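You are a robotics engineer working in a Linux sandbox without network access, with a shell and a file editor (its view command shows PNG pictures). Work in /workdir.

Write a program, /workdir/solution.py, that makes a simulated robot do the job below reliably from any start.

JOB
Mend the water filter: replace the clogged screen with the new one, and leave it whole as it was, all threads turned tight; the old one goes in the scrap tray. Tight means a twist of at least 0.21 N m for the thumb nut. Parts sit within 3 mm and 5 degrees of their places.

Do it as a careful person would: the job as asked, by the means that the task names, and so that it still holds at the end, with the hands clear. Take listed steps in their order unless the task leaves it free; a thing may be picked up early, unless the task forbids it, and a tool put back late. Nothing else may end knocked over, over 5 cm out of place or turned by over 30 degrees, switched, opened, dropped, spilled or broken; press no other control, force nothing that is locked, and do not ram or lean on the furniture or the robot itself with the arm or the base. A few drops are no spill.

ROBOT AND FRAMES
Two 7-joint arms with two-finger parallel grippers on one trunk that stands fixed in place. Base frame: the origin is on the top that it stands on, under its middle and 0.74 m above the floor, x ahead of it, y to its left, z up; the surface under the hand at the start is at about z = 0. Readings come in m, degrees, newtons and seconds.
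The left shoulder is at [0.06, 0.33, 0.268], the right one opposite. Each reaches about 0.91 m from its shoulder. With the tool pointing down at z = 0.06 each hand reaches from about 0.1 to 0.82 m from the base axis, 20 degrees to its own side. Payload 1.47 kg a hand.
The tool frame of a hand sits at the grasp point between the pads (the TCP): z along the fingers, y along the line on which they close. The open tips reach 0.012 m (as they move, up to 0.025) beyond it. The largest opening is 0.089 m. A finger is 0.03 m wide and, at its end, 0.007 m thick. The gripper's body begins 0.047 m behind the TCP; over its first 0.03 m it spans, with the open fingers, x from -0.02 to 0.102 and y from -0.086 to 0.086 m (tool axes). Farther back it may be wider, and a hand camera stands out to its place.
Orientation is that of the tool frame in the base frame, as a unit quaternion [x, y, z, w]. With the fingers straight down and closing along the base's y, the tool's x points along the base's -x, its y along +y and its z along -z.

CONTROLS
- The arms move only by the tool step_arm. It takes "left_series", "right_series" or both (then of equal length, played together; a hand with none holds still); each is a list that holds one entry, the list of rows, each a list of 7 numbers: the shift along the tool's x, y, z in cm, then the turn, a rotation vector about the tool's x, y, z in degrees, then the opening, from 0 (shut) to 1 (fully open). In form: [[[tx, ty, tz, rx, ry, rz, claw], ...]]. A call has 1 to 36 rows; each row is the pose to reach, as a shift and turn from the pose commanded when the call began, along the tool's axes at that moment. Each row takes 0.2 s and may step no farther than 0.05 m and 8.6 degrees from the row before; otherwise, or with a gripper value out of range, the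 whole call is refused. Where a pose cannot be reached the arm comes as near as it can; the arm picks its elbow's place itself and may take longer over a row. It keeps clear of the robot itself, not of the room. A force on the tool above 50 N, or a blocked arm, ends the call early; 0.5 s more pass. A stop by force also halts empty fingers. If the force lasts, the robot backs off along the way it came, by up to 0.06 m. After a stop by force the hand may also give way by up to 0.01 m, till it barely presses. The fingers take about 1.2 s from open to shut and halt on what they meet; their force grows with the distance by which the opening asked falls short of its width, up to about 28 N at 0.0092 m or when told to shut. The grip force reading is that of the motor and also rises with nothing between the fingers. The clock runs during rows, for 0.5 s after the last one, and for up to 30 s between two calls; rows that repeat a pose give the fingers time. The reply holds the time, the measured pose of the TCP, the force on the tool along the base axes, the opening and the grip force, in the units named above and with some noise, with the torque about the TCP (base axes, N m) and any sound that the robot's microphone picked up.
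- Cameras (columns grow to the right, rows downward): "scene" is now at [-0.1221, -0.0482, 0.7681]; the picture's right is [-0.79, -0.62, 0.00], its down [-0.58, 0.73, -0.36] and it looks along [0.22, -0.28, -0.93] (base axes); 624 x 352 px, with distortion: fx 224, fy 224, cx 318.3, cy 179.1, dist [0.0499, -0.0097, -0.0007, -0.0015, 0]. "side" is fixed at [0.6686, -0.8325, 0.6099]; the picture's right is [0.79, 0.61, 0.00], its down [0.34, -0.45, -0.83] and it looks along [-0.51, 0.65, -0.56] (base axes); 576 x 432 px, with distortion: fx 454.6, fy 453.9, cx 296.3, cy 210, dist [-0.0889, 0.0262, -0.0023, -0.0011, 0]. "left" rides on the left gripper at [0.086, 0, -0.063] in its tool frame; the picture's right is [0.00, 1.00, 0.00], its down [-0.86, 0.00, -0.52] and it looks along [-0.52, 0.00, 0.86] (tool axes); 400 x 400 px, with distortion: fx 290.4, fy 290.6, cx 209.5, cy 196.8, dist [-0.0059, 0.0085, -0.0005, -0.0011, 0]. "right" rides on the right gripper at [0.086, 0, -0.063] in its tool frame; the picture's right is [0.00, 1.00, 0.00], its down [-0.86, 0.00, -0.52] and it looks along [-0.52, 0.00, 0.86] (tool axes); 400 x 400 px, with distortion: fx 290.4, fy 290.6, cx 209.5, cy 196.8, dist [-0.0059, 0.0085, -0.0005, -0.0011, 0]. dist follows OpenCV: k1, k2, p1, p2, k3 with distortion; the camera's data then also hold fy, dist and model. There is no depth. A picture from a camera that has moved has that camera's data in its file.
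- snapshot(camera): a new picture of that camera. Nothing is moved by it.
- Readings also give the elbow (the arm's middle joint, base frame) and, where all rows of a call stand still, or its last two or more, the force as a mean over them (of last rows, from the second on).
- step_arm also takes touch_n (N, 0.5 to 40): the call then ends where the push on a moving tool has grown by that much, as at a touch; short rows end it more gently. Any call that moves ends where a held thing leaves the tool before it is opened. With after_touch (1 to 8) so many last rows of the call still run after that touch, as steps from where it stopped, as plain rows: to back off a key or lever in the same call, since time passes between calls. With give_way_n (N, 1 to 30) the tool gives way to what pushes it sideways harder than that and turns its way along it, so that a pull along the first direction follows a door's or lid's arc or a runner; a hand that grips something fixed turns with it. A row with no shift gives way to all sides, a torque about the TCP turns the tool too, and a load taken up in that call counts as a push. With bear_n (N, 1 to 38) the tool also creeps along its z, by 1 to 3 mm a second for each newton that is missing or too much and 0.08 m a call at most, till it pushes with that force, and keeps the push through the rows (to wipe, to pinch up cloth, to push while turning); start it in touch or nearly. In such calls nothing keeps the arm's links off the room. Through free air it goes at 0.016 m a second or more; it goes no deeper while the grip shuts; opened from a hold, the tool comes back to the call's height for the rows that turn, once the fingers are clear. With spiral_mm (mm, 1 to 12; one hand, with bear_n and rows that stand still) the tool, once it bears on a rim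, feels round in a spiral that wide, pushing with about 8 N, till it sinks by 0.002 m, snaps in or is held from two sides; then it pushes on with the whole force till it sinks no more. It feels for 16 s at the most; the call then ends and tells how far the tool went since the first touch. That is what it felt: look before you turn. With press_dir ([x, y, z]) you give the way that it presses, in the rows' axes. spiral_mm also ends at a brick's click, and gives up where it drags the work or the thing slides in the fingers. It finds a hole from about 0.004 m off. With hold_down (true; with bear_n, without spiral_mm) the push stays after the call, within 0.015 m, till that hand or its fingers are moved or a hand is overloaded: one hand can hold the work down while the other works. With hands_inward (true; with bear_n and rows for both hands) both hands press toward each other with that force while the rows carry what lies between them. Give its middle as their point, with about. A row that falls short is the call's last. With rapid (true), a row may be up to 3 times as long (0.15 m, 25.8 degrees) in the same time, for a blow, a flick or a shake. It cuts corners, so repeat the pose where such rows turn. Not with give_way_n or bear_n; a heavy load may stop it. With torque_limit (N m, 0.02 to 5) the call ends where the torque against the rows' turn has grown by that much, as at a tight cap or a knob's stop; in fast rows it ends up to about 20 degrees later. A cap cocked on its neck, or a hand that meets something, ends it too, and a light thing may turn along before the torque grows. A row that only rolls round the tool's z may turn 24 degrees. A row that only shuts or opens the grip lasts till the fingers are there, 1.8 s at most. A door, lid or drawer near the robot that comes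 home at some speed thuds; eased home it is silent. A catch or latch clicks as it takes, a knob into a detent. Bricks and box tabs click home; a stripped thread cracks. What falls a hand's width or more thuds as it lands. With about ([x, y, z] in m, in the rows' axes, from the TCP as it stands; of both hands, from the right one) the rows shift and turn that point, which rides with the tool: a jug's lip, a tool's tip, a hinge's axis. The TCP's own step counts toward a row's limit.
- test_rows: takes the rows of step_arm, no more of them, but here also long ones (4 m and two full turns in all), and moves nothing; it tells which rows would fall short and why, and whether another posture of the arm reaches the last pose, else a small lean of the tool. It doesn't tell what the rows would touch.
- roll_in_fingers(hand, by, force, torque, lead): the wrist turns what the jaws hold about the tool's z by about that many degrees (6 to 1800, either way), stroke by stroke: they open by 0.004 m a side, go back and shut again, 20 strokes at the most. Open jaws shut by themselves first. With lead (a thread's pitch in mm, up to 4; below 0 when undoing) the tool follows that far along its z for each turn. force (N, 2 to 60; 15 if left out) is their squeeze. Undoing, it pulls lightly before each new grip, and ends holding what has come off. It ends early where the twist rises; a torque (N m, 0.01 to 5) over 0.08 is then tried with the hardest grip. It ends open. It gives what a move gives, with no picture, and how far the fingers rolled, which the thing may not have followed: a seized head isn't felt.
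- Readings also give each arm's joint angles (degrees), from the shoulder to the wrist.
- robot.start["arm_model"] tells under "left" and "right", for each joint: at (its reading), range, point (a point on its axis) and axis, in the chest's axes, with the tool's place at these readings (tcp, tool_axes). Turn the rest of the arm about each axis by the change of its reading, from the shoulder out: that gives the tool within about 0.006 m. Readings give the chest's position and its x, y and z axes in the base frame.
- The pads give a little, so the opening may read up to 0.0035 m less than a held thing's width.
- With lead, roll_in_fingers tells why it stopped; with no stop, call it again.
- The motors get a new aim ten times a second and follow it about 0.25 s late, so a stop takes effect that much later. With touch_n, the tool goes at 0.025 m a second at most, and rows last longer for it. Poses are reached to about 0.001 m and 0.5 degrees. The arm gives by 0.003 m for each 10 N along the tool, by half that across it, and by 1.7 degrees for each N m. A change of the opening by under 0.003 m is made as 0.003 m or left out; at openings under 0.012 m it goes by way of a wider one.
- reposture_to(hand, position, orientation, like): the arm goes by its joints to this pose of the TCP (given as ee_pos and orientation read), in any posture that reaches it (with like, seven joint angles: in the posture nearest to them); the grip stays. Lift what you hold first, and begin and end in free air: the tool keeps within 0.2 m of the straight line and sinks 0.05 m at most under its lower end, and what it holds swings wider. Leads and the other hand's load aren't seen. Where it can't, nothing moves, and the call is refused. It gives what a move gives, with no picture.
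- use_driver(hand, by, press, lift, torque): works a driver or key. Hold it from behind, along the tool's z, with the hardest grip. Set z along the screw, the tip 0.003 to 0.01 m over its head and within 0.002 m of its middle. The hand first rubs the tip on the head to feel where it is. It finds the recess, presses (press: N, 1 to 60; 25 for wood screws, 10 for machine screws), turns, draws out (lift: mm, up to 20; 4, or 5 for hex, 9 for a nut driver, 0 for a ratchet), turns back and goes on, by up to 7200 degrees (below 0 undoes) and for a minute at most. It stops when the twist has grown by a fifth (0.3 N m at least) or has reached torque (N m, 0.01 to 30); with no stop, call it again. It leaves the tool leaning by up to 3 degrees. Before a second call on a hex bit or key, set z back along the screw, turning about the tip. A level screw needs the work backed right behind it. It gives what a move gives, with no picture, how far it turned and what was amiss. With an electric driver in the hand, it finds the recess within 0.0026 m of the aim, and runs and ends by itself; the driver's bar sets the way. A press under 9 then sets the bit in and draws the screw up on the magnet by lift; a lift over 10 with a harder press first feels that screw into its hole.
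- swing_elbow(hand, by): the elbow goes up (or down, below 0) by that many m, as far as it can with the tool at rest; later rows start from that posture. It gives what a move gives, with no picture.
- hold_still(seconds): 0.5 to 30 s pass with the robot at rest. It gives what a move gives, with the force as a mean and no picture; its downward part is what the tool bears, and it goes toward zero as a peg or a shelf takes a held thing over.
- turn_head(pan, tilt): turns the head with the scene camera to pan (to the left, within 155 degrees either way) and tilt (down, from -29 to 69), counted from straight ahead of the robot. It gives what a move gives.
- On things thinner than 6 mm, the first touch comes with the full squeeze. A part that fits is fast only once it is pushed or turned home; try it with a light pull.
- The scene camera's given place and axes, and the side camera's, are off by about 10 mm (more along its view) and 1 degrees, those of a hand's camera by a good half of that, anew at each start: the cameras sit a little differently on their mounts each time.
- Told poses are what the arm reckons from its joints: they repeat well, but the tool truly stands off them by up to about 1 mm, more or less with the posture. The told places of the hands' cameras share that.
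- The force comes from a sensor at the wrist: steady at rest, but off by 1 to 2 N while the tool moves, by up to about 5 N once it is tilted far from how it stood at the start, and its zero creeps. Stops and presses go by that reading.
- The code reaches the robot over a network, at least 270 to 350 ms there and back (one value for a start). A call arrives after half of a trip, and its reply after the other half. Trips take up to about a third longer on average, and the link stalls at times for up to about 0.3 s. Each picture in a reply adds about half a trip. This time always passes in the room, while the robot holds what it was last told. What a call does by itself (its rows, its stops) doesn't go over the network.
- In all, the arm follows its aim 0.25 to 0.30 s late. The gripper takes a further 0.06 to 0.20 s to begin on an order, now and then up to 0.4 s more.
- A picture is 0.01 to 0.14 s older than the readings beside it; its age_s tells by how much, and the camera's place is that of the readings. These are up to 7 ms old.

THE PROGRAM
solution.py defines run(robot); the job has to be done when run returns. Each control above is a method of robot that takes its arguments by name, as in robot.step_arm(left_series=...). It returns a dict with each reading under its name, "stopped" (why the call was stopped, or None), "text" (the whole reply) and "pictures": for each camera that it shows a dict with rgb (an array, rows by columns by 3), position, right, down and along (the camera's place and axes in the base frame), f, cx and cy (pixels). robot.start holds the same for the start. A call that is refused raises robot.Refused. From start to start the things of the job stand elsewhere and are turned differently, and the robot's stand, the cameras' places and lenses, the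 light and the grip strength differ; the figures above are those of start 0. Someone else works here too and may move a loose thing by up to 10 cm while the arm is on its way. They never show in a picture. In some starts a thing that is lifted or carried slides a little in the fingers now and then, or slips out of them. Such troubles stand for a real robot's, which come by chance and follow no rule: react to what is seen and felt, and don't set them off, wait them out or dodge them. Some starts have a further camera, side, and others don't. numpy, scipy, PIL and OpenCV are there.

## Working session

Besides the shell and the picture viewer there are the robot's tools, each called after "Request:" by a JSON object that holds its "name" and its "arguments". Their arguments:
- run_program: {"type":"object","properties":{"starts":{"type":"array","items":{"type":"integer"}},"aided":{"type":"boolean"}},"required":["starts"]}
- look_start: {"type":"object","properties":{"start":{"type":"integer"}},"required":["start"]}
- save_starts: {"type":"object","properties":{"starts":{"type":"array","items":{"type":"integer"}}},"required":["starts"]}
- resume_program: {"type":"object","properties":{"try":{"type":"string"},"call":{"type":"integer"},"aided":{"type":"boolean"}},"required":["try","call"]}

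Start 0 reads:
clock: 0.0
left_ee_pos: [0.3174, -0.0443, 0.3919]
left_orientation: [0.001, 1.0, 0.0, -0.001]
left_wrist_force: [0.0, 0.0, -0.1]
left_torque: [-0.01, 0.0, 0.0]
left_gripper_width: 0.0889
left_grasp_force: 0.1
left_joint angles: [44.6, -3.4, 10.3, 93.7, 0.7, 89.6, -125.1]
left_elbow: [0.078, 0.2989, 0.5639]
right_ee_pos: [0.3863, -0.4984, 0.413]
right_orientation: [0.0, 1.0, 0.0, -0.001]
right_wrist_force: [0.0, 0.0, 0.0]
right_torque: [-0.01, 0.0, 0.0]
right_gripper_width: 0.0889
right_grasp_force: 0.0
right_joint angles: [-64.2, -22.3, 27.6, 105.4, 10.1, 94.6, 142.4]
right_elbow: [0.0518, -0.258, 0.5572]
chest position: [0.0001, -0.0, 0.2679]
chest axes: [[1.0, -0.0002, 0.0], [0.0002, 1.0, 0.0], [0.0, 0.0, 1.0]]
head pan, tilt: [-51.8, 68.8]
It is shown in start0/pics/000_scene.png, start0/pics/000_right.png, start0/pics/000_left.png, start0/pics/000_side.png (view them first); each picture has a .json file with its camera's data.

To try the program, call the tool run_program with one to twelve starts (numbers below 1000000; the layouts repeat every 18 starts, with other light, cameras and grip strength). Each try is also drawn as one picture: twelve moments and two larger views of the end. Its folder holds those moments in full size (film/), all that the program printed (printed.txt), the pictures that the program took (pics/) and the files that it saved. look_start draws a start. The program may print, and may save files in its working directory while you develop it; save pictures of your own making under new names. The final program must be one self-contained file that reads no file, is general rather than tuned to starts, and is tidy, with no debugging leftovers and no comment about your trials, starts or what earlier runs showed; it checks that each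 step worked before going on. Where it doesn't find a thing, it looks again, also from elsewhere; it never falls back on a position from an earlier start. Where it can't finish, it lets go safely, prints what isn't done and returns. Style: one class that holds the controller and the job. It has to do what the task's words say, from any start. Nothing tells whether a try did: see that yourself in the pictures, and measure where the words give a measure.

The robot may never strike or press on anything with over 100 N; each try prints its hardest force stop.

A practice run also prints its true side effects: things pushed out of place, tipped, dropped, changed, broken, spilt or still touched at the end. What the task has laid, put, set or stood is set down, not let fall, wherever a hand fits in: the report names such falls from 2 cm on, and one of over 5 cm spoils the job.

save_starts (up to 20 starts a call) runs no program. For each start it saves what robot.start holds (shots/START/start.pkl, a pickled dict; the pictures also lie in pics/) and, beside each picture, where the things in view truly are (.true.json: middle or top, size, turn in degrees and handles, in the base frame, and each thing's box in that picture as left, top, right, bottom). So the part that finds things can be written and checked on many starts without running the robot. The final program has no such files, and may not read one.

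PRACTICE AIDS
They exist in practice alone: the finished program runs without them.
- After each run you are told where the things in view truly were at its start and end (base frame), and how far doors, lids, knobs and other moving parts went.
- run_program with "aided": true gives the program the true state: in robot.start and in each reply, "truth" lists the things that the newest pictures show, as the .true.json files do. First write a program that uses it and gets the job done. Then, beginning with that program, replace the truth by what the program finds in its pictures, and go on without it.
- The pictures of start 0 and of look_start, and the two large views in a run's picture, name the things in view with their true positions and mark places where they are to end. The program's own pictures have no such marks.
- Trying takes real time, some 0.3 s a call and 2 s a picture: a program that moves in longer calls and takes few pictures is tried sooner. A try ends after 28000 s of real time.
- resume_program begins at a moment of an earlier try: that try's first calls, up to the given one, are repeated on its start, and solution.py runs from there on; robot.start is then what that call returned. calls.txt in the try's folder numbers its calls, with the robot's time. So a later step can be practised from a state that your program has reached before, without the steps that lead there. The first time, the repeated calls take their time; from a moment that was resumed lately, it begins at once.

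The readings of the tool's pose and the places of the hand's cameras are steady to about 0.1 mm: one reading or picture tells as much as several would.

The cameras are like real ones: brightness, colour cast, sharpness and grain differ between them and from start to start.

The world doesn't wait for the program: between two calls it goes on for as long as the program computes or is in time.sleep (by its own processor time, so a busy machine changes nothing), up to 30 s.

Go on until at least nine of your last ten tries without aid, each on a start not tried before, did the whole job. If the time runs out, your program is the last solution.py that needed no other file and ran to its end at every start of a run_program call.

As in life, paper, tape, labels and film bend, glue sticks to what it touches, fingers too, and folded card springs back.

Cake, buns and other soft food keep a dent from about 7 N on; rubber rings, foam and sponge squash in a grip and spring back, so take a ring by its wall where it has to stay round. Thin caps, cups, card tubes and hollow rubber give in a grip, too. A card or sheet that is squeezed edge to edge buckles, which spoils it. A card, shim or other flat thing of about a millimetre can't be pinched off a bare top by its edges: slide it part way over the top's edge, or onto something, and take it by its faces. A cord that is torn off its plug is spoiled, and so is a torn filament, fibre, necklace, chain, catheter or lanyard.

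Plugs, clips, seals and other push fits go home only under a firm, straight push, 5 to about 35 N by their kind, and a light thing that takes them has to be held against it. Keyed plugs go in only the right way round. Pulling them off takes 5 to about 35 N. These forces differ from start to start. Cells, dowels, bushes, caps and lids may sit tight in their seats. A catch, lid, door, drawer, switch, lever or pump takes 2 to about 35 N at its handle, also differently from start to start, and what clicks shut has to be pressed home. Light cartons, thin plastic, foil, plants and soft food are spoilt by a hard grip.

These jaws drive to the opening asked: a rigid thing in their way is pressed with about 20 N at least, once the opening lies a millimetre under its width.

```bash
cd /workdir; ls -laR . | head -50; for f in start0/pics/*.json; do echo $f; cat $f; echo; done; nproc; free -g
```

```text
.:
total 16
drwxr-xr-x  4 agent agent 4096 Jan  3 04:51 .
drwxr-xr-x 22 root  root  4096 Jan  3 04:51 ..
drwxr-xr-x  2 agent agent 4096 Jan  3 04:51 pics
drwxr-xr-x  3 agent agent 4096 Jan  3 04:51 start0

./pics:
total 8
drwxr-xr-x 2 agent agent 4096 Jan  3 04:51 .
drwxr-xr-x 4 agent agent 4096 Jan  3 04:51 ..

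./start0:
total 12
drwxr-xr-x 3 agent agent 4096 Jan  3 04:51 .
drwxr-xr-x 4 agent agent 4096 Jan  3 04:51 ..
drwxr-xr-x 2 agent agent 4096 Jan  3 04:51 pics

./start0/pics:
total 1084
drwxr-xr-x 2 agent agent   4096 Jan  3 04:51 .
drwxr-xr-x 3 agent agent   4096 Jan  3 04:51 ..
-rw-r--r-- 1 agent agent    275 Jan  1  1970 000_left.json
-rw-r--r-- 1 agent agent 211346 Jan  1  1970 000_left.png
-rw-r--r-- 1 agent agent    276 Jan  1  1970 000_right.json
-rw-r--r-- 1 agent agent 197136 Jan  1  1970 000_right.png
-rw-r--r-- 1 agent agent    280 Jan  1  1970 000_scene.json
-rw-r--r-- 1 agent agent 341213 Jan  1  1970 000_scene.png
-rw-r--r-- 1 agent agent    276 Jan  1  1970 000_side.json
-rw-r--r-- 1 agent agent 325005 Jan  1  1970 000_side.png
start0/pics/000_left.json
{"position": [0.2298, -0.0449, 0.4555], "right": [0.0021, 1.0, 0.0004], "down": [0.857, -0.0019, 0.5153], "along": [0.5153, -0.0008, -0.857], "f": 290.4, "cx": 209.5, "cy": 196.8, "fy": 290.6, "dist": [-0.0059, 0.0085, -0.0005, -0.0011, 0], "model": "radial", "age_s": 0.031}
start0/pics/000_right.json
{"position": [0.2999, -0.4984, 0.4759], "right": [0.0014, 1.0, 0.0014], "down": [0.8571, -0.0019, 0.5153], "along": [0.5153, 0.0005, -0.8571], "f": 290.4, "cx": 209.5, "cy": 196.8, "fy": 290.6, "dist": [-0.0059, 0.0085, -0.0005, -0.0011, 0], "model": "radial", "age_s": 0.032}
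start0/pics/000_scene.json
{"position": [-0.1221, -0.0482, 0.7681], "right": [-0.7859, -0.6183, 0.0], "down": [-0.5763, 0.7325, -0.3624], "along": [0.2241, -0.2848, -0.932], "f": 224.0, "cx": 318.3, "cy": 179.1, "fy": 224.0, "dist": [0.0499, -0.0097, -0.0007, -0.0015, 0], "model": "radial", "age_s": 0.031}
start0/pics/000_side.json
{"position": [0.6686, -0.8325, 0.6099], "right": [0.7911, 0.6116, 0.0], "down": [0.345, -0.4462, -0.8258], "along": [-0.5051, 0.6533, -0.564], "f": 454.6, "cx": 296.3, "cy": 210.0, "fy": 453.9, "dist": [-0.0889, 0.0262, -0.0023, -0.0011, 0], "model": "radial", "age_s": 0.045}
2
               total        used        free      shared  buff/cache   available
Mem:               3           0           3           0           0           3
Swap:              0           0           0
```

View /workdir/start0/pics/000_scene.png

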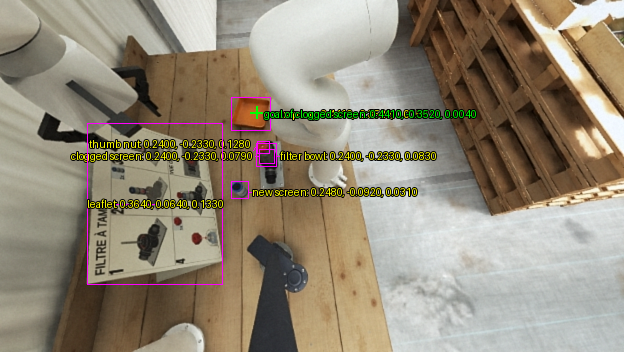

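View /workdir/start0/pics/000_right.png

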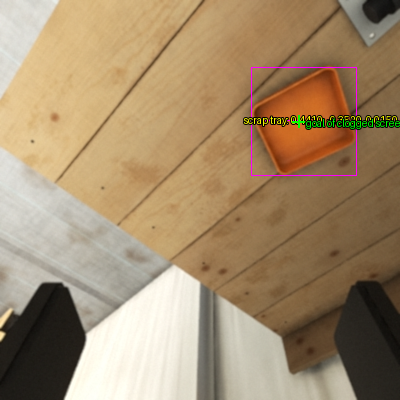

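View /workdir/start0/pics/000_left.png

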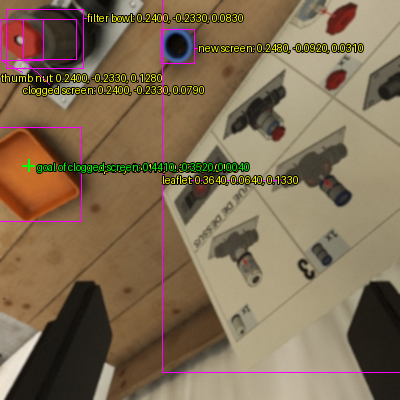

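View /workdir/start0/pics/000_side.png

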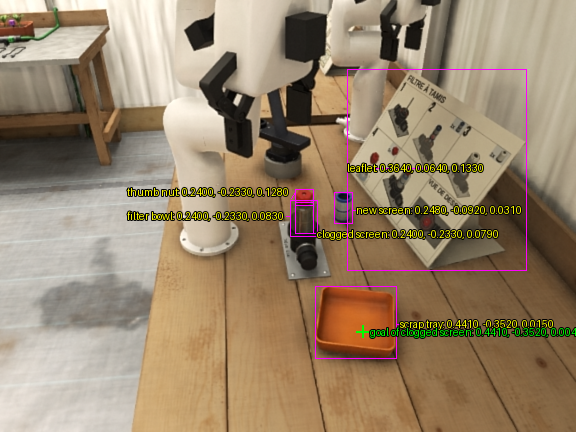

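Request:
{"name": "save_starts", "arguments": {"starts": [0,1,2,3,4,5,6,7,8,9,10,11,12,13,14,15,16,17]}}

```text
shots/0: start.pkl, pics/000_scene.true.json, pics/000_right.true.json, pics/000_left.true.json, pics/000_side.true.json
shots/1: start.pkl, pics/000_scene.true.json, pics/000_right.true.json, pics/000_left.true.json, pics/000_side.true.json
shots/2: start.pkl, pics/000_scene.true.json, pics/000_right.true.json, pics/000_left.true.json, pics/000_side.true.json
shots/3: start.pkl, pics/000_scene.true.json, pics/000_right.true.json, pics/000_left.true.json, pics/000_side.true.json
shots/4: start.pkl, pics/000_scene.true.json, pics/000_right.true.json, pics/000_left.true.json, pics/000_side.true.json
shots/5: start.pkl, pics/000_scene.true.json, pics/000_right.true.json, pics/000_left.true.json, pics/000_side.true.json
shots/6: start.pkl, pics/000_scene.true.json, pics/000_right.true.json, pics/000_left.true.json, pics/000_side.true.json
shots/7: start.pkl, pics/000_scene.true.json, pics/000_right.true.json, pics/000_left.true.json, pics/000_side.true.json
shots/8: start.pkl, pics/000_scene.true.json, pics/000_right.true.json, pics/000_left.true.json, pics/000_side.true.json
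shots/9: start.pkl, pics/000_scene.true.json, pics/000_right.true.json, pics/000_left.true.json, pics/000_side.true.json
shots/10: start.pkl, pics/000_scene.true.json, pics/000_right.true.json, pics/000_left.true.json, pics/000_side.true.json
shots/11: start.pkl, pics/000_scene.true.json, pics/000_right.true.json, pics/000_left.true.json, pics/000_side.true.json
shots/12: start.pkl, pics/000_scene.true.json, pics/000_right.true.json, pics/000_left.true.json, pics/000_side.true.json
shots/13: start.pkl, pics/000_scene.true.json, pics/000_right.true.json, pics/000_left.true.json, pics/000_side.true.json
shots/14: start.pkl, pics/000_scene.true.json, pics/000_right.true.json, pics/000_left.true.json, pics/000_side.true.json
shots/15: start.pkl, pics/000_scene.true.json, pics/000_right.true.json, pics/000_left.true.json, pics/000_side.true.json
shots/16: start.pkl, pics/000_scene.true.json, pics/000_right.true.json, pics/000_left.true.json, pics/000_side.true.json
shots/17: start.pkl, pics/000_scene.true.json, pics/000_right.true.json, pics/000_left.true.json, pics/000_side.true.json
```

```bash
cd /workdir; ls shots/0 shots/0/pics; cat shots/0/pics/000_side.true.json; echo; python3 -c "
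import pickle
s=pickle.load(open('shots/0/start.pkl','rb'))
for k,v in s.items():
    if k=='pictures':
        for c,p in v.items(): print(c,{a:(b if a!='rgb' else b.shape) for a,b in p.items()})
    else: print(k,':',v)
"; python3 -V; python3 -c "import cv2,scipy,numpy;print(cv2.__version__,scipy.__version__,numpy.__version__)"; pip list 2>/dev/null
```

```text
shots/0:
pics
start.pkl

shots/0/pics:
000_left.json
000_left.png
000_left.true.json
000_right.json
000_right.png
000_right.true.json
000_scene.json
000_scene.png
000_scene.true.json
000_side.json
000_side.png
000_side.true.json
{"time_s": 0.0, "things": [{"name": "new screen", "centre": [0.248, -0.092, 0.031], "size": [0.036, 0.036, 0.062], "yaw": -126.0, "tilt": 0, "foot_top_z": [0.0, 0.062], "box": [334, 192, 352, 223]}, {"name": "filter bowl", "centre": [0.24, -0.233, 0.083], "size": [0.055, 0.055, 0.07], "yaw": -45.0, "tilt": 0, "foot_top_z": [0.048, 0.118], "box": [290, 200, 317, 236]}, {"name": "thumb nut", "centre": [0.24, -0.233, 0.128], "size": [0.033, 0.033, 0.02], "yaw": -45.0, "tilt": 0, "foot_top_z": [0.118, 0.137], "box": [295, 189, 313, 205]}, {"name": "clogged screen", "centre": [0.24, -0.233, 0.079], "size": [0.036, 0.036, 0.062], "yaw": -45.0, "tilt": 0, "foot_top_z": [0.048, 0.11], "box": [295, 202, 313, 233]}, {"name": "scrap tray", "top": [0.441, -0.352, 0.004], "size": [0.116, 0.116], "yaw": -61.0}, {"name": "leaflet", "centre": [0.364, 0.064, 0.133], "size": [0.42, 0.193, 0.265], "yaw": -35.0, "tilt": 0, "foot_top_z": [0.0, 0.265], "box": [347, 69, 526, 270]}, {"name": "scrap tray", "centre": [0.441, -0.352, 0.015], "size": [0.13, 0.13, 0.03], "yaw": -61.0, "tilt": 0, "foot_top_z": [0.0, 0.03], "box": [315, 286, 396, 358]}]}
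stopped : None
text : clock: 0.0
left_ee_pos: [0.3174, -0.0443, 0.3919]
left_orientation: [0.001, 1.0, 0.0, -0.001]
left_wrist_force: [0.0, 0.0, -0.1]
left_torque: [-0.01, 0.0, 0.0]
left_gripper_width: 0.0889
left_grasp_force: 0.1
left_joint angles: [44.6, -3.4, 10.3, 93.7, 0.7, 89.6, -125.1]
left_elbow: [0.078, 0.2989, 0.5639]
right_ee_pos: [0.3863, -0.4984, 0.413]
right_orientation: [0.0, 1.0, 0.0, -0.001]
right_wrist_force: [0.0, 0.0, 0.0]
right_torque: [-0.01, 0.0, 0.0]
right_gripper_width: 0.0889
right_grasp_force: 0.0
right_joint angles: [-64.2, -22.3, 27.6, 105.4, 10.1, 94.6, 142.4]
right_elbow: [0.0518, -0.258, 0.5572]
chest position: [0.0001, -0.0, 0.2679]
chest axes: [[1.0, -0.0002, 0.0], [0.0002, 1.0, 0.0], [0.0, 0.0, 1.0]]
head pan, tilt: [-51.8, 68.8]
clock : 0.0
left_ee_pos : [0.3174, -0.0443, 0.3919]
left_orientation : [0.001, 1.0, 0.0, -0.001]
left_wrist_force : [0.0, 0.0, -0.1]
left_torque : [-0.01, 0.0, 0.0]
left_gripper_width : 0.0889
left_grasp_force : 0.1
left_joint angles : [44.6, -3.4, 10.3, 93.7, 0.7, 89.6, -125.1]
left_elbow : [0.078, 0.2989, 0.5639]
right_ee_pos : [0.3863, -0.4984, 0.413]
right_orientation : [0.0, 1.0, 0.0, -0.001]
right_wrist_force : [0.0, 0.0, 0.0]
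right_torque : [-0.01, 0.0, 0.0]
right_gripper_width : 0.0889
right_grasp_force : 0.0
right_joint angles : [-64.2, -22.3, 27.6, 105.4, 10.1, 94.6, 142.4]
right_elbow : [0.0518, -0.258, 0.5572]
chest position : [0.0001, -0.0, 0.2679]
chest axes : [[1.0, -0.0002, 0.0], [0.0002, 1.0, 0.0], [0.0, 0.0, 1.0]]
head pan, tilt : [-51.8, 68.8]
scene {'position': array([-0.1221, -0.0482,  0.7681]), 'right': array([-0.7859, -0.6183,  0.    ]), 'down': array([-0.5763,  0.7325, -0.3624]), 'along': array([ 0.2241, -0.2848, -0.932 ]), 'f': 224.0, 'cx': 318.3, 'cy': 179.1, 'fy': 224.0, 'dist': array([ 0.0499, -0.0097, -0.0007, -0.0015,  0.    ]), 'model': 'radial', 'age_s': 0.031, 'rgb': (352, 624, 3)}
right {'position': array([ 0.2999, -0.4984,  0.4759]), 'right': array([0.0014, 1.    , 0.0014]), 'down': array([ 0.8571, -0.0019,  0.5153]), 'along': array([ 5.153e-01,  5.000e-04, -8.571e-01]), 'f': 290.4, 'cx': 209.5, 'cy': 196.8, 'fy': 290.6, 'dist': array([-0.0059,  0.0085, -0.0005, -0.0011,  0.    ]), 'model': 'radial', 'age_s': 0.032, 'rgb': (400, 400, 3)}
left {'position': array([ 0.2298, -0.0449,  0.4555]), 'right': array([2.1e-03, 1.0e+00, 4.0e-04]), 'down': array([ 0.857 , -0.0019,  0.5153]), 'along': array([ 5.153e-01, -8.000e-04, -8.570e-01]), 'f': 290.4, 'cx': 209.5, 'cy': 196.8, 'fy': 290.6, 'dist': array([-0.0059,  0.0085, -0.0005, -0.0011,  0.    ]), 'model': 'radial', 'age_s': 0.031, 'rgb': (400, 400, 3)}
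side {'position': array([ 0.6686, -0.8325,  0.6099]), 'right': array([0.7911, 0.6116, 0.    ]), 'down': array([ 0.345 , -0.4462, -0.8258]), 'along': array([-0.5051,  0.6533, -0.564 ]), 'f': 454.6, 'cx': 296.3, 'cy': 210.0, 'fy': 453.9, 'dist': array([-0.0889,  0.0262, -0.0023, -0.0011,  0.    ]), 'model': 'radial', 'age_s': 0.045, 'rgb': (432, 576, 3)}
arm_model : {'left': {'at': [44.64, -3.41, 10.32, 93.75, 0.67, 89.63, -125.14], 'range': [[-175.0, 175.0], [-116.0, 118.0], [-175.0, 175.0], [-3.0, 181.0], [-175.0, 175.0], [-95.0, 178.0], [-175.0, 175.0]], 'point': [[0.06, 0.33, 0.0], [0.06, 0.33, 0.0], [0.0476, 0.3422, 0.2925], [0.0777, 0.2993, 0.2956], [0.2741, 0.0181, 0.3707], [0.2741, 0.0181, 0.3707], [0.3176, -0.0442, 0.2737]], 'axis': [[0.0, 0.0, -1.0], [0.7026, 0.7116, 0.0], [0.0423, -0.0418, -0.9982], [0.8185, 0.5744, 0.0107], [-0.5745, 0.8185, 0.0069], [0.8185, 0.5745, -0.0011], [0.0011, 0.0003, 1.0]], 'slides': [False, False, False, False, False, False, False], 'tcp': [0.3174, -0.0442, 0.1239], 'tool_axes': [[-1.0, 0.0014, 0.0011], [0.0014, 1.0, -0.0003], [-0.0011, -0.0003, -1.0]]}, 'right': {'at': [-64.22, -22.3, 27.57, 105.36, 10.14, 94.62, 142.41], 'range': [[-175.0, 175.0], [-116.0, 118.0], [-175.0, 175.0], [-3.0, 181.0], [-175.0, 175.0], [-95.0, 178.0], [-175.0, 175.0]], 'point': [[0.06, -0.33, 0.0], [0.06, -0.33, 0.0], [0.0117, -0.2299, 0.2711], [0.0523, -0.2581, 0.2888], [0.3262, -0.452, 0.392], [0.3262, -0.452, 0.392], [0.3863, -0.4983, 0.2949]], 'axis': [[0.0, 0.0, 1.0], [0.9005, 0.4348, 0.0], [-0.165, 0.3417, 0.9252], [0.612, 0.7711, -0.1756], [0.7895, -0.6086, 0.0792], [0.6105, 0.792, -0.0001], [-0.0011, 0.0007, -1.0]], 'slides': [False, False, False, False, False, False, False], 'tcp': [0.3862, -0.4982, 0.1451], 'tool_axes': [[-1.0, 0.0006, 0.0011],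 [0.0006, 1.0, 0.0007], [-0.0011, 0.0007, -1.0]]}}
Python 3.13.15
4.12.0 1.16.1 2.3.5
```

```bash
cd /workdir; python3 -c "
import cv2,numpy as np
for cam,cols in (('scene',3),('side',3)):
  for part in range(2):
    ims=[cv2.imread(f'shots/{i}/pics/000_{cam}.png') for i in range(part*9,part*9+9)]
    for k,im in enumerate(ims): cv2.putText(im,str(part*9+k),(5,25),0,0.9,(0,255,0),2)
    rows=[np.hstack(ims[r*cols:(r+1)*cols]) for r in range(3)]
    cv2.imwrite(f'/tmp/m_{cam}{part}.png',np.vstack(rows))
"
```

```text
(no output)
```

View /tmp/m_scene0.png

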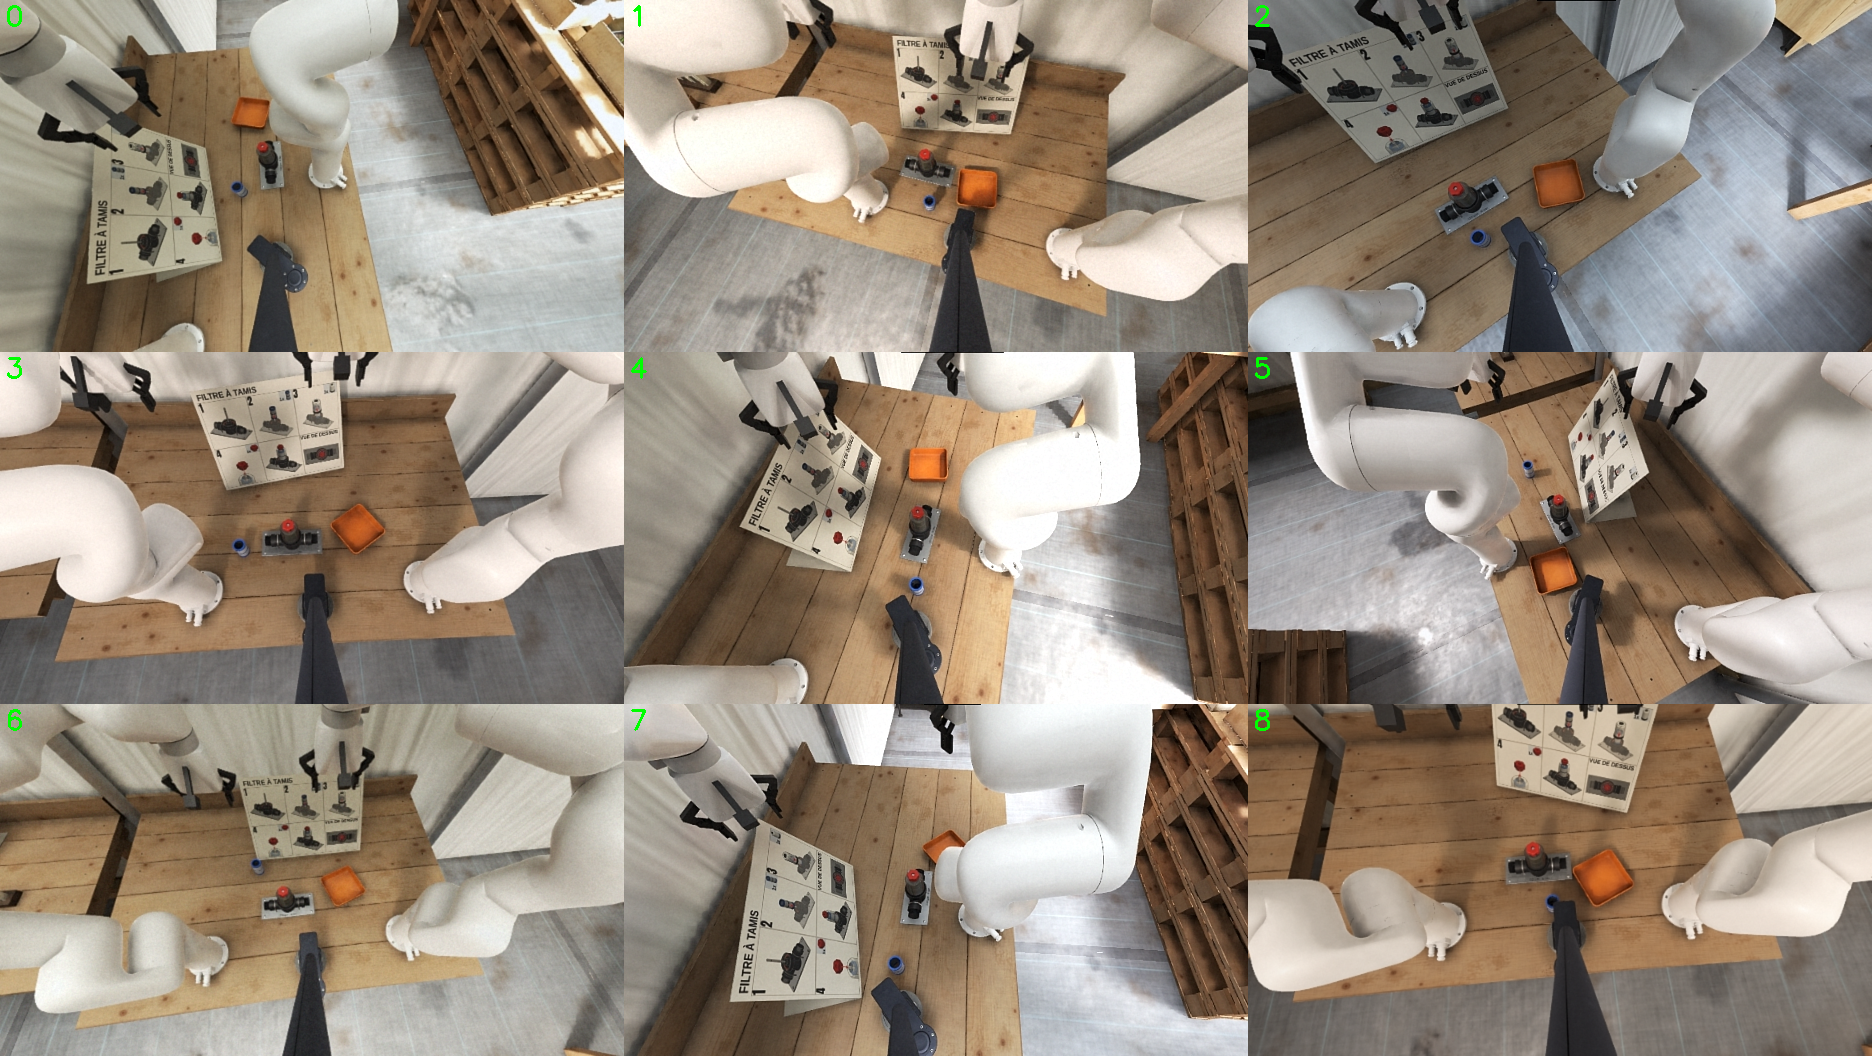

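View /tmp/m_side0.png

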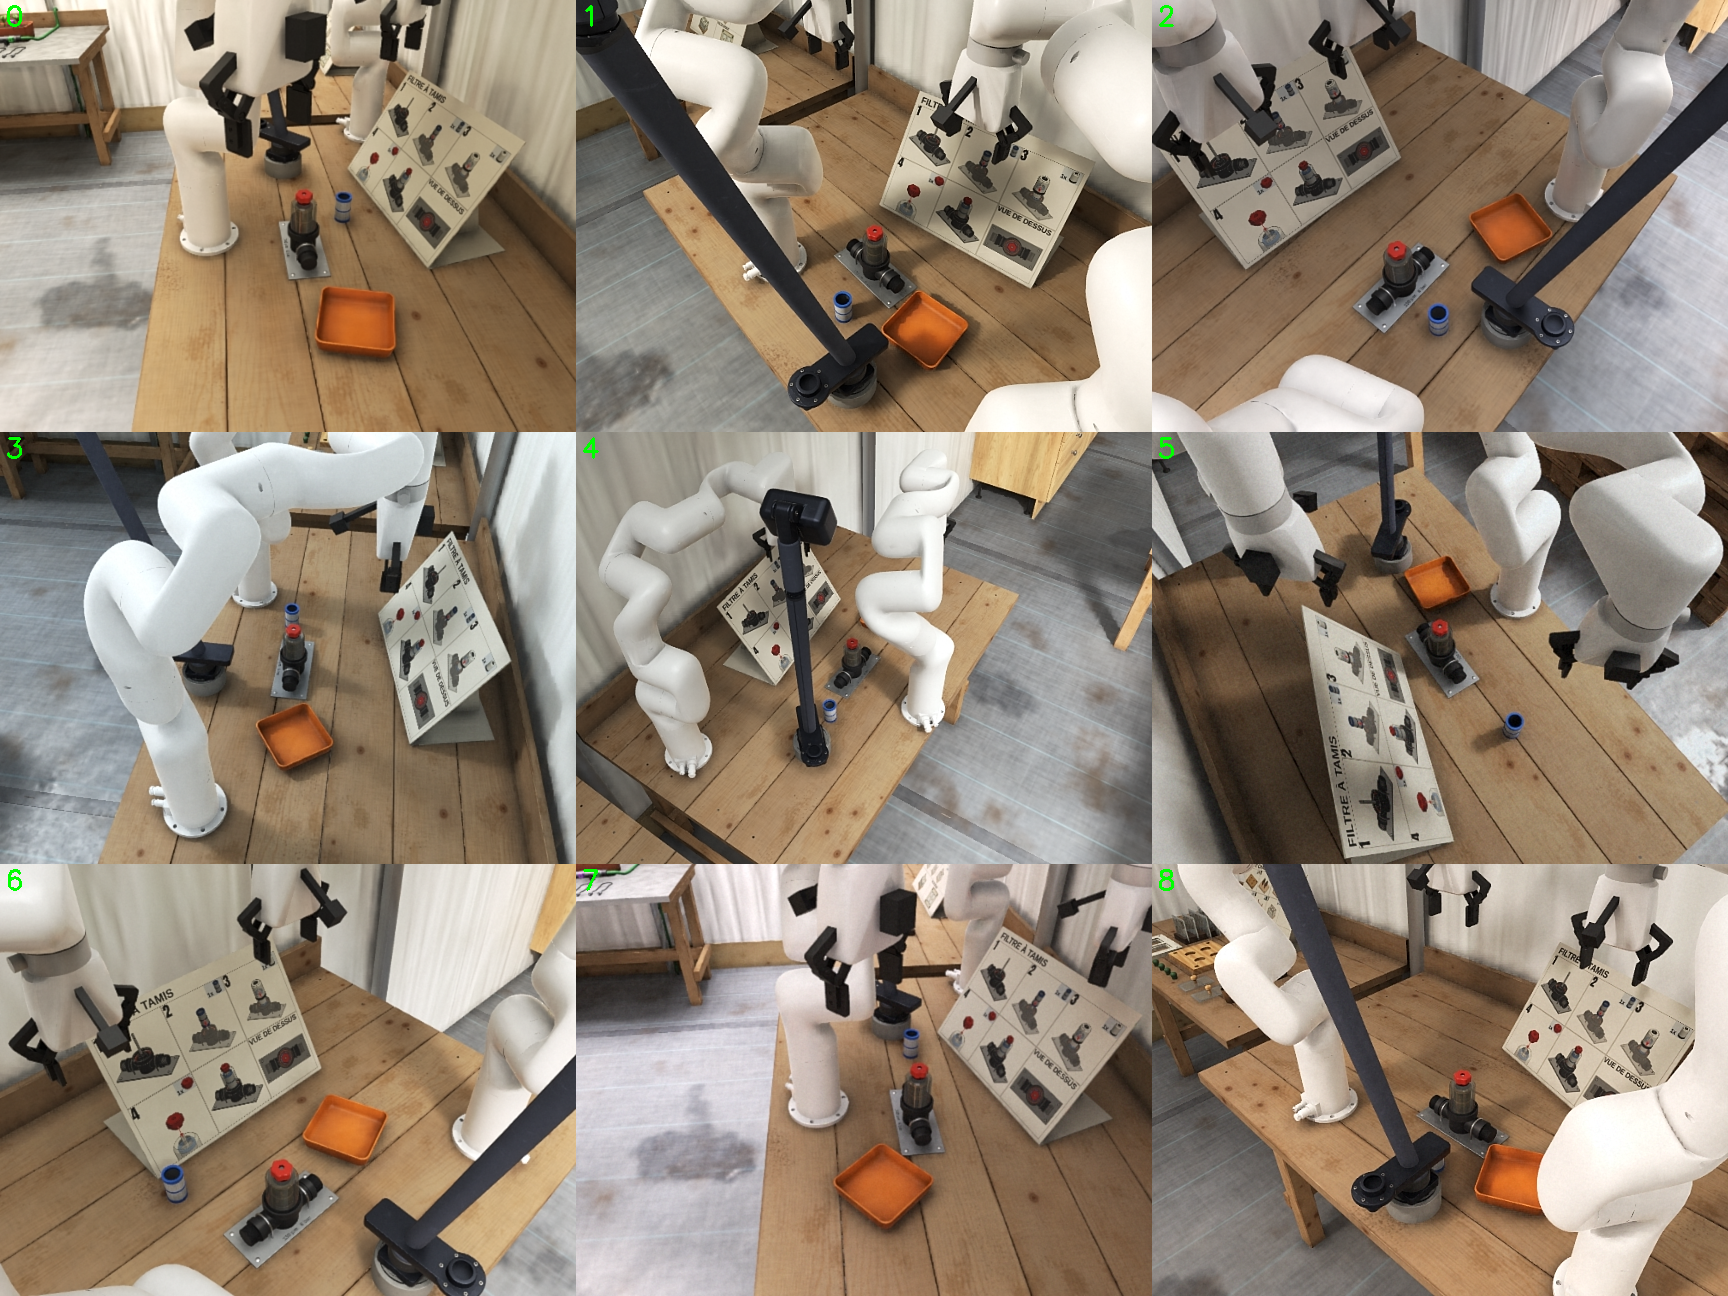

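View /tmp/m_scene1.png

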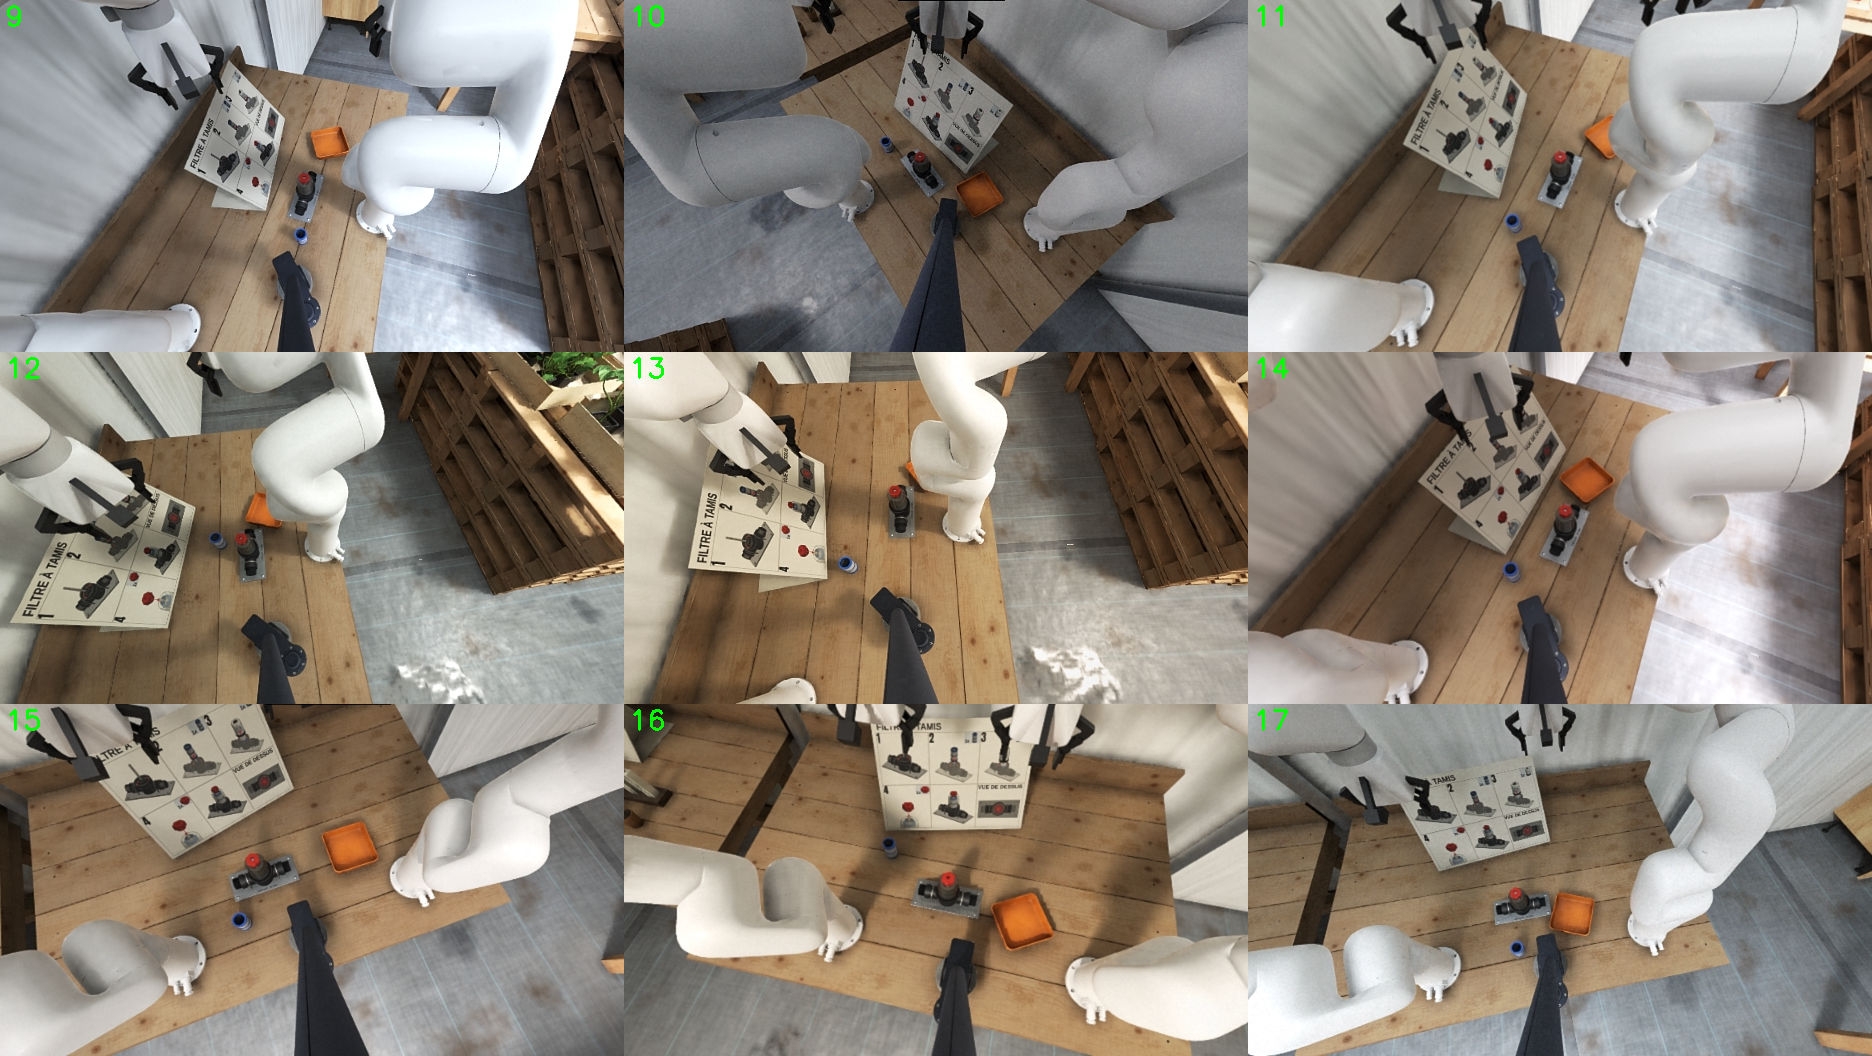

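View /tmp/m_side1.png

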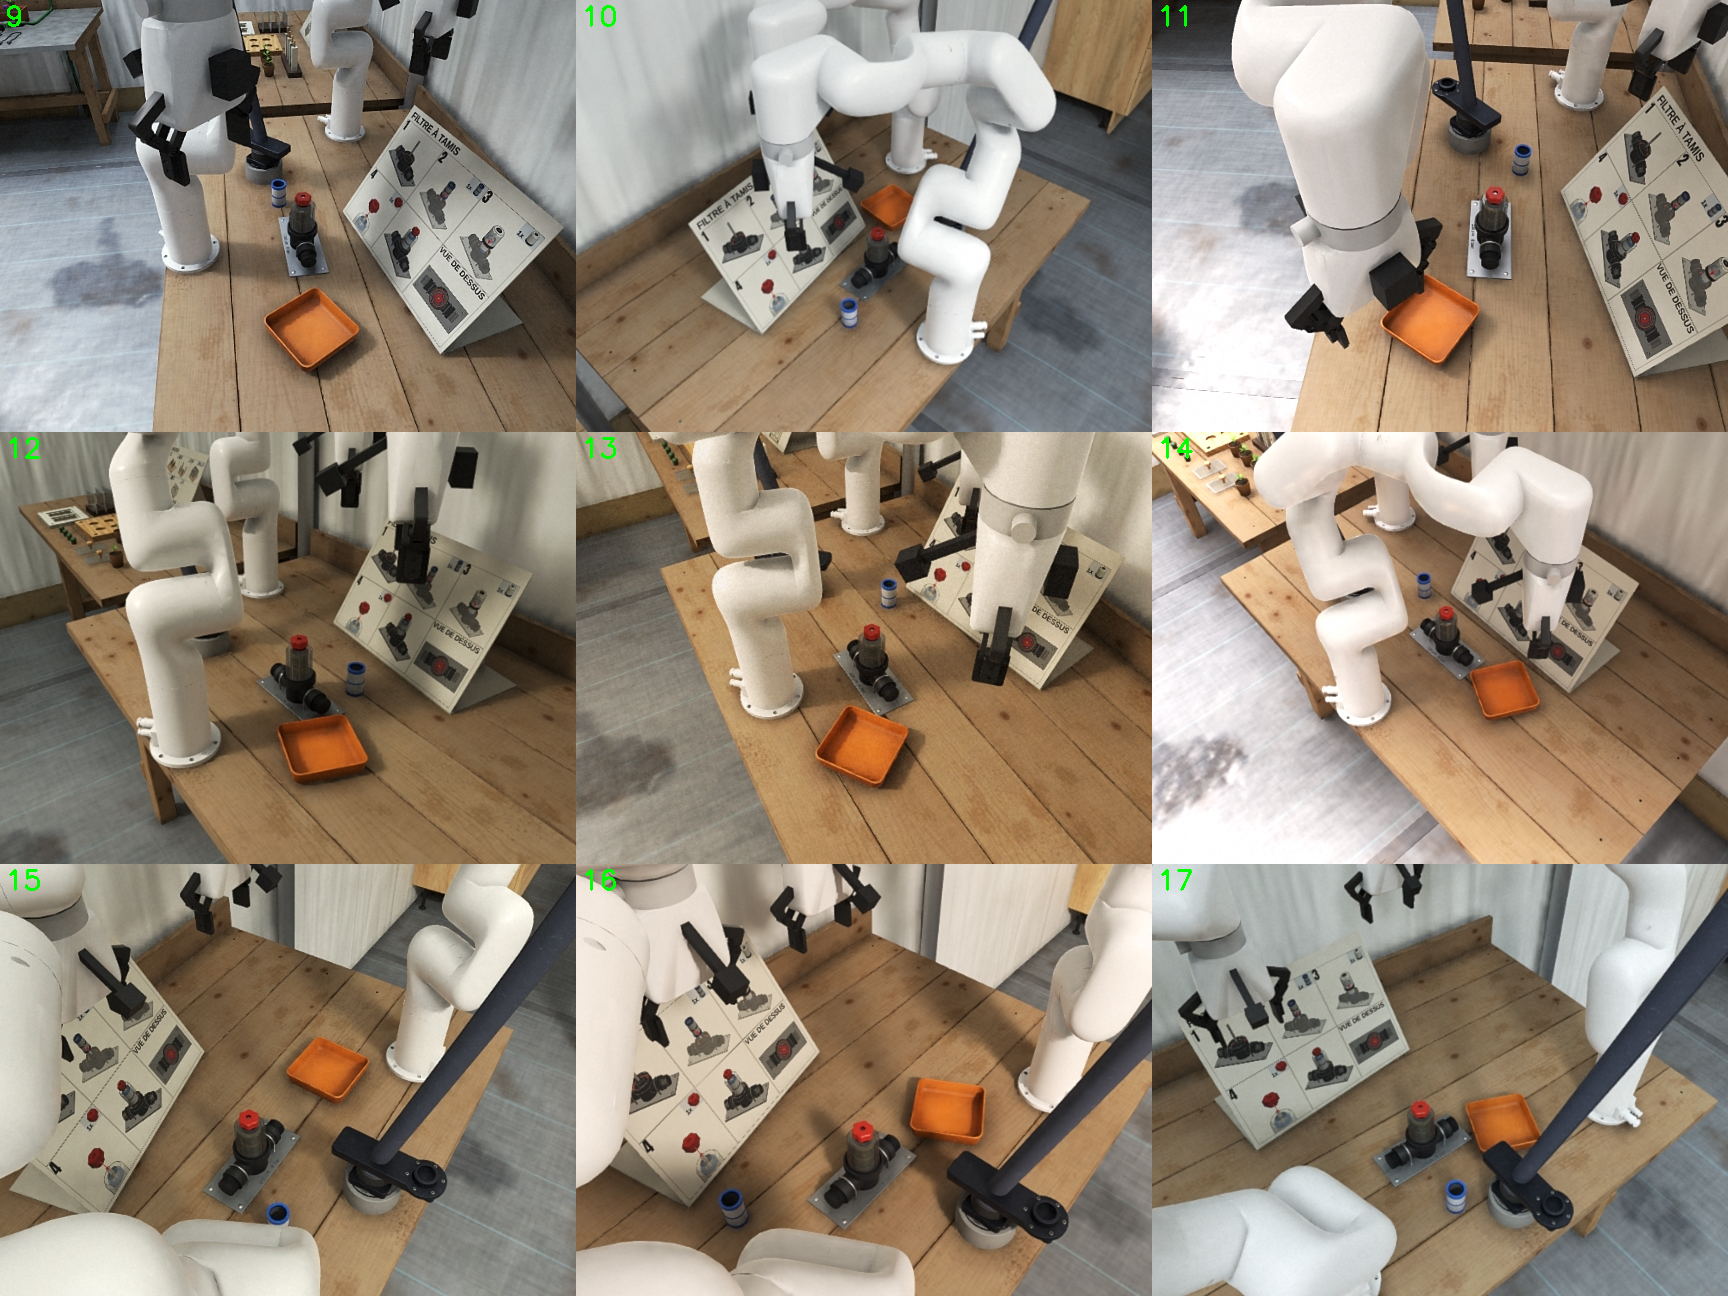

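```bash
cd /workdir; cat > truth.py <<'E'
import json,glob,pickle
def truth(i):
    d={}
    for f in glob.glob(f'shots/{i}/pics/*.true.json'):
        for t in json.load(open(f))['things']:
            if 'centre' in t: d[t['name']]=t
    return d
def start(i): return pickle.load(open(f'shots/{i}/start.pkl','rb'))
E
python3 -c "
from truth import *
for i in range(18):
    d=truth(i); s=start(i)
    print(i,'nut',d['thumb nut']['centre'],d['thumb nut']['yaw'],'new',d['new screen']['centre'][:2],'tray',d['scrap tray']['centre'][:2],d['scrap tray']['yaw'],'leaf',d['leaflet']['centre'][:2],d['leaflet']['yaw'],'L',s['left_ee_pos'],'R',s['right_ee_pos'],s['head pan, tilt'], s['pictures']['scene']['position'])
for n in truth(0):
    print(n,set((tuple(truth(i)[n]['size']),tuple(truth(i)[n]['foot_top_z'])) for i in range(18) if n in truth(i)))
print(set(n for i in range(18) for n in truth(i)))
for i in range(18):
    s=start(i); print(i,s['chest position'],s['arm_model']['left']['point'][0],[(c,p['f'],p['cx'],p['cy'],p['rgb'].shape[:2]) for c,p in s['pictures'].items() if c!='side'])
"
```

```text
0 nut [0.24, -0.233, 0.128] -45.0 new [0.248, -0.092] tray [0.441, -0.352] -61.0 leaf [0.364, 0.064] -35.0 L [0.3174, -0.0443, 0.3919] R [0.3863, -0.4984, 0.413] [-51.8, 68.8] [-0.1221 -0.0482  0.7681]
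1 nut [0.205, 0.165, 0.128] -90.0 new [0.082, 0.121] tray [0.177, -0.018] -82.0 leaf [0.486, 0.127] -79.0 L [0.3318, 0.4666, 0.363] R [0.3167, 0.0439, 0.3759] [15.1, 68.4] [-0.1003  0.0162  0.7685]Traceback (most recent call last):
  File "<string>", line 5, in <module>
    print(i,'nut',d['thumb nut']['centre'],d['thumb nut']['yaw'],'new',d['new screen']['centre'][:2],'tray',d['scrap tray']['centre'][:2],d['scrap tray']['yaw'],'leaf',d['leaflet']['centre'][:2],d['leaflet']['yaw'],'L',s['left_ee_pos'],'R',s['right_ee_pos'],s['head pan, tilt'], s['pictures']['scene']['position'])
                                                                                                            ~^^^^^^^^^^^^^^
KeyError: 'scrap tray'
```

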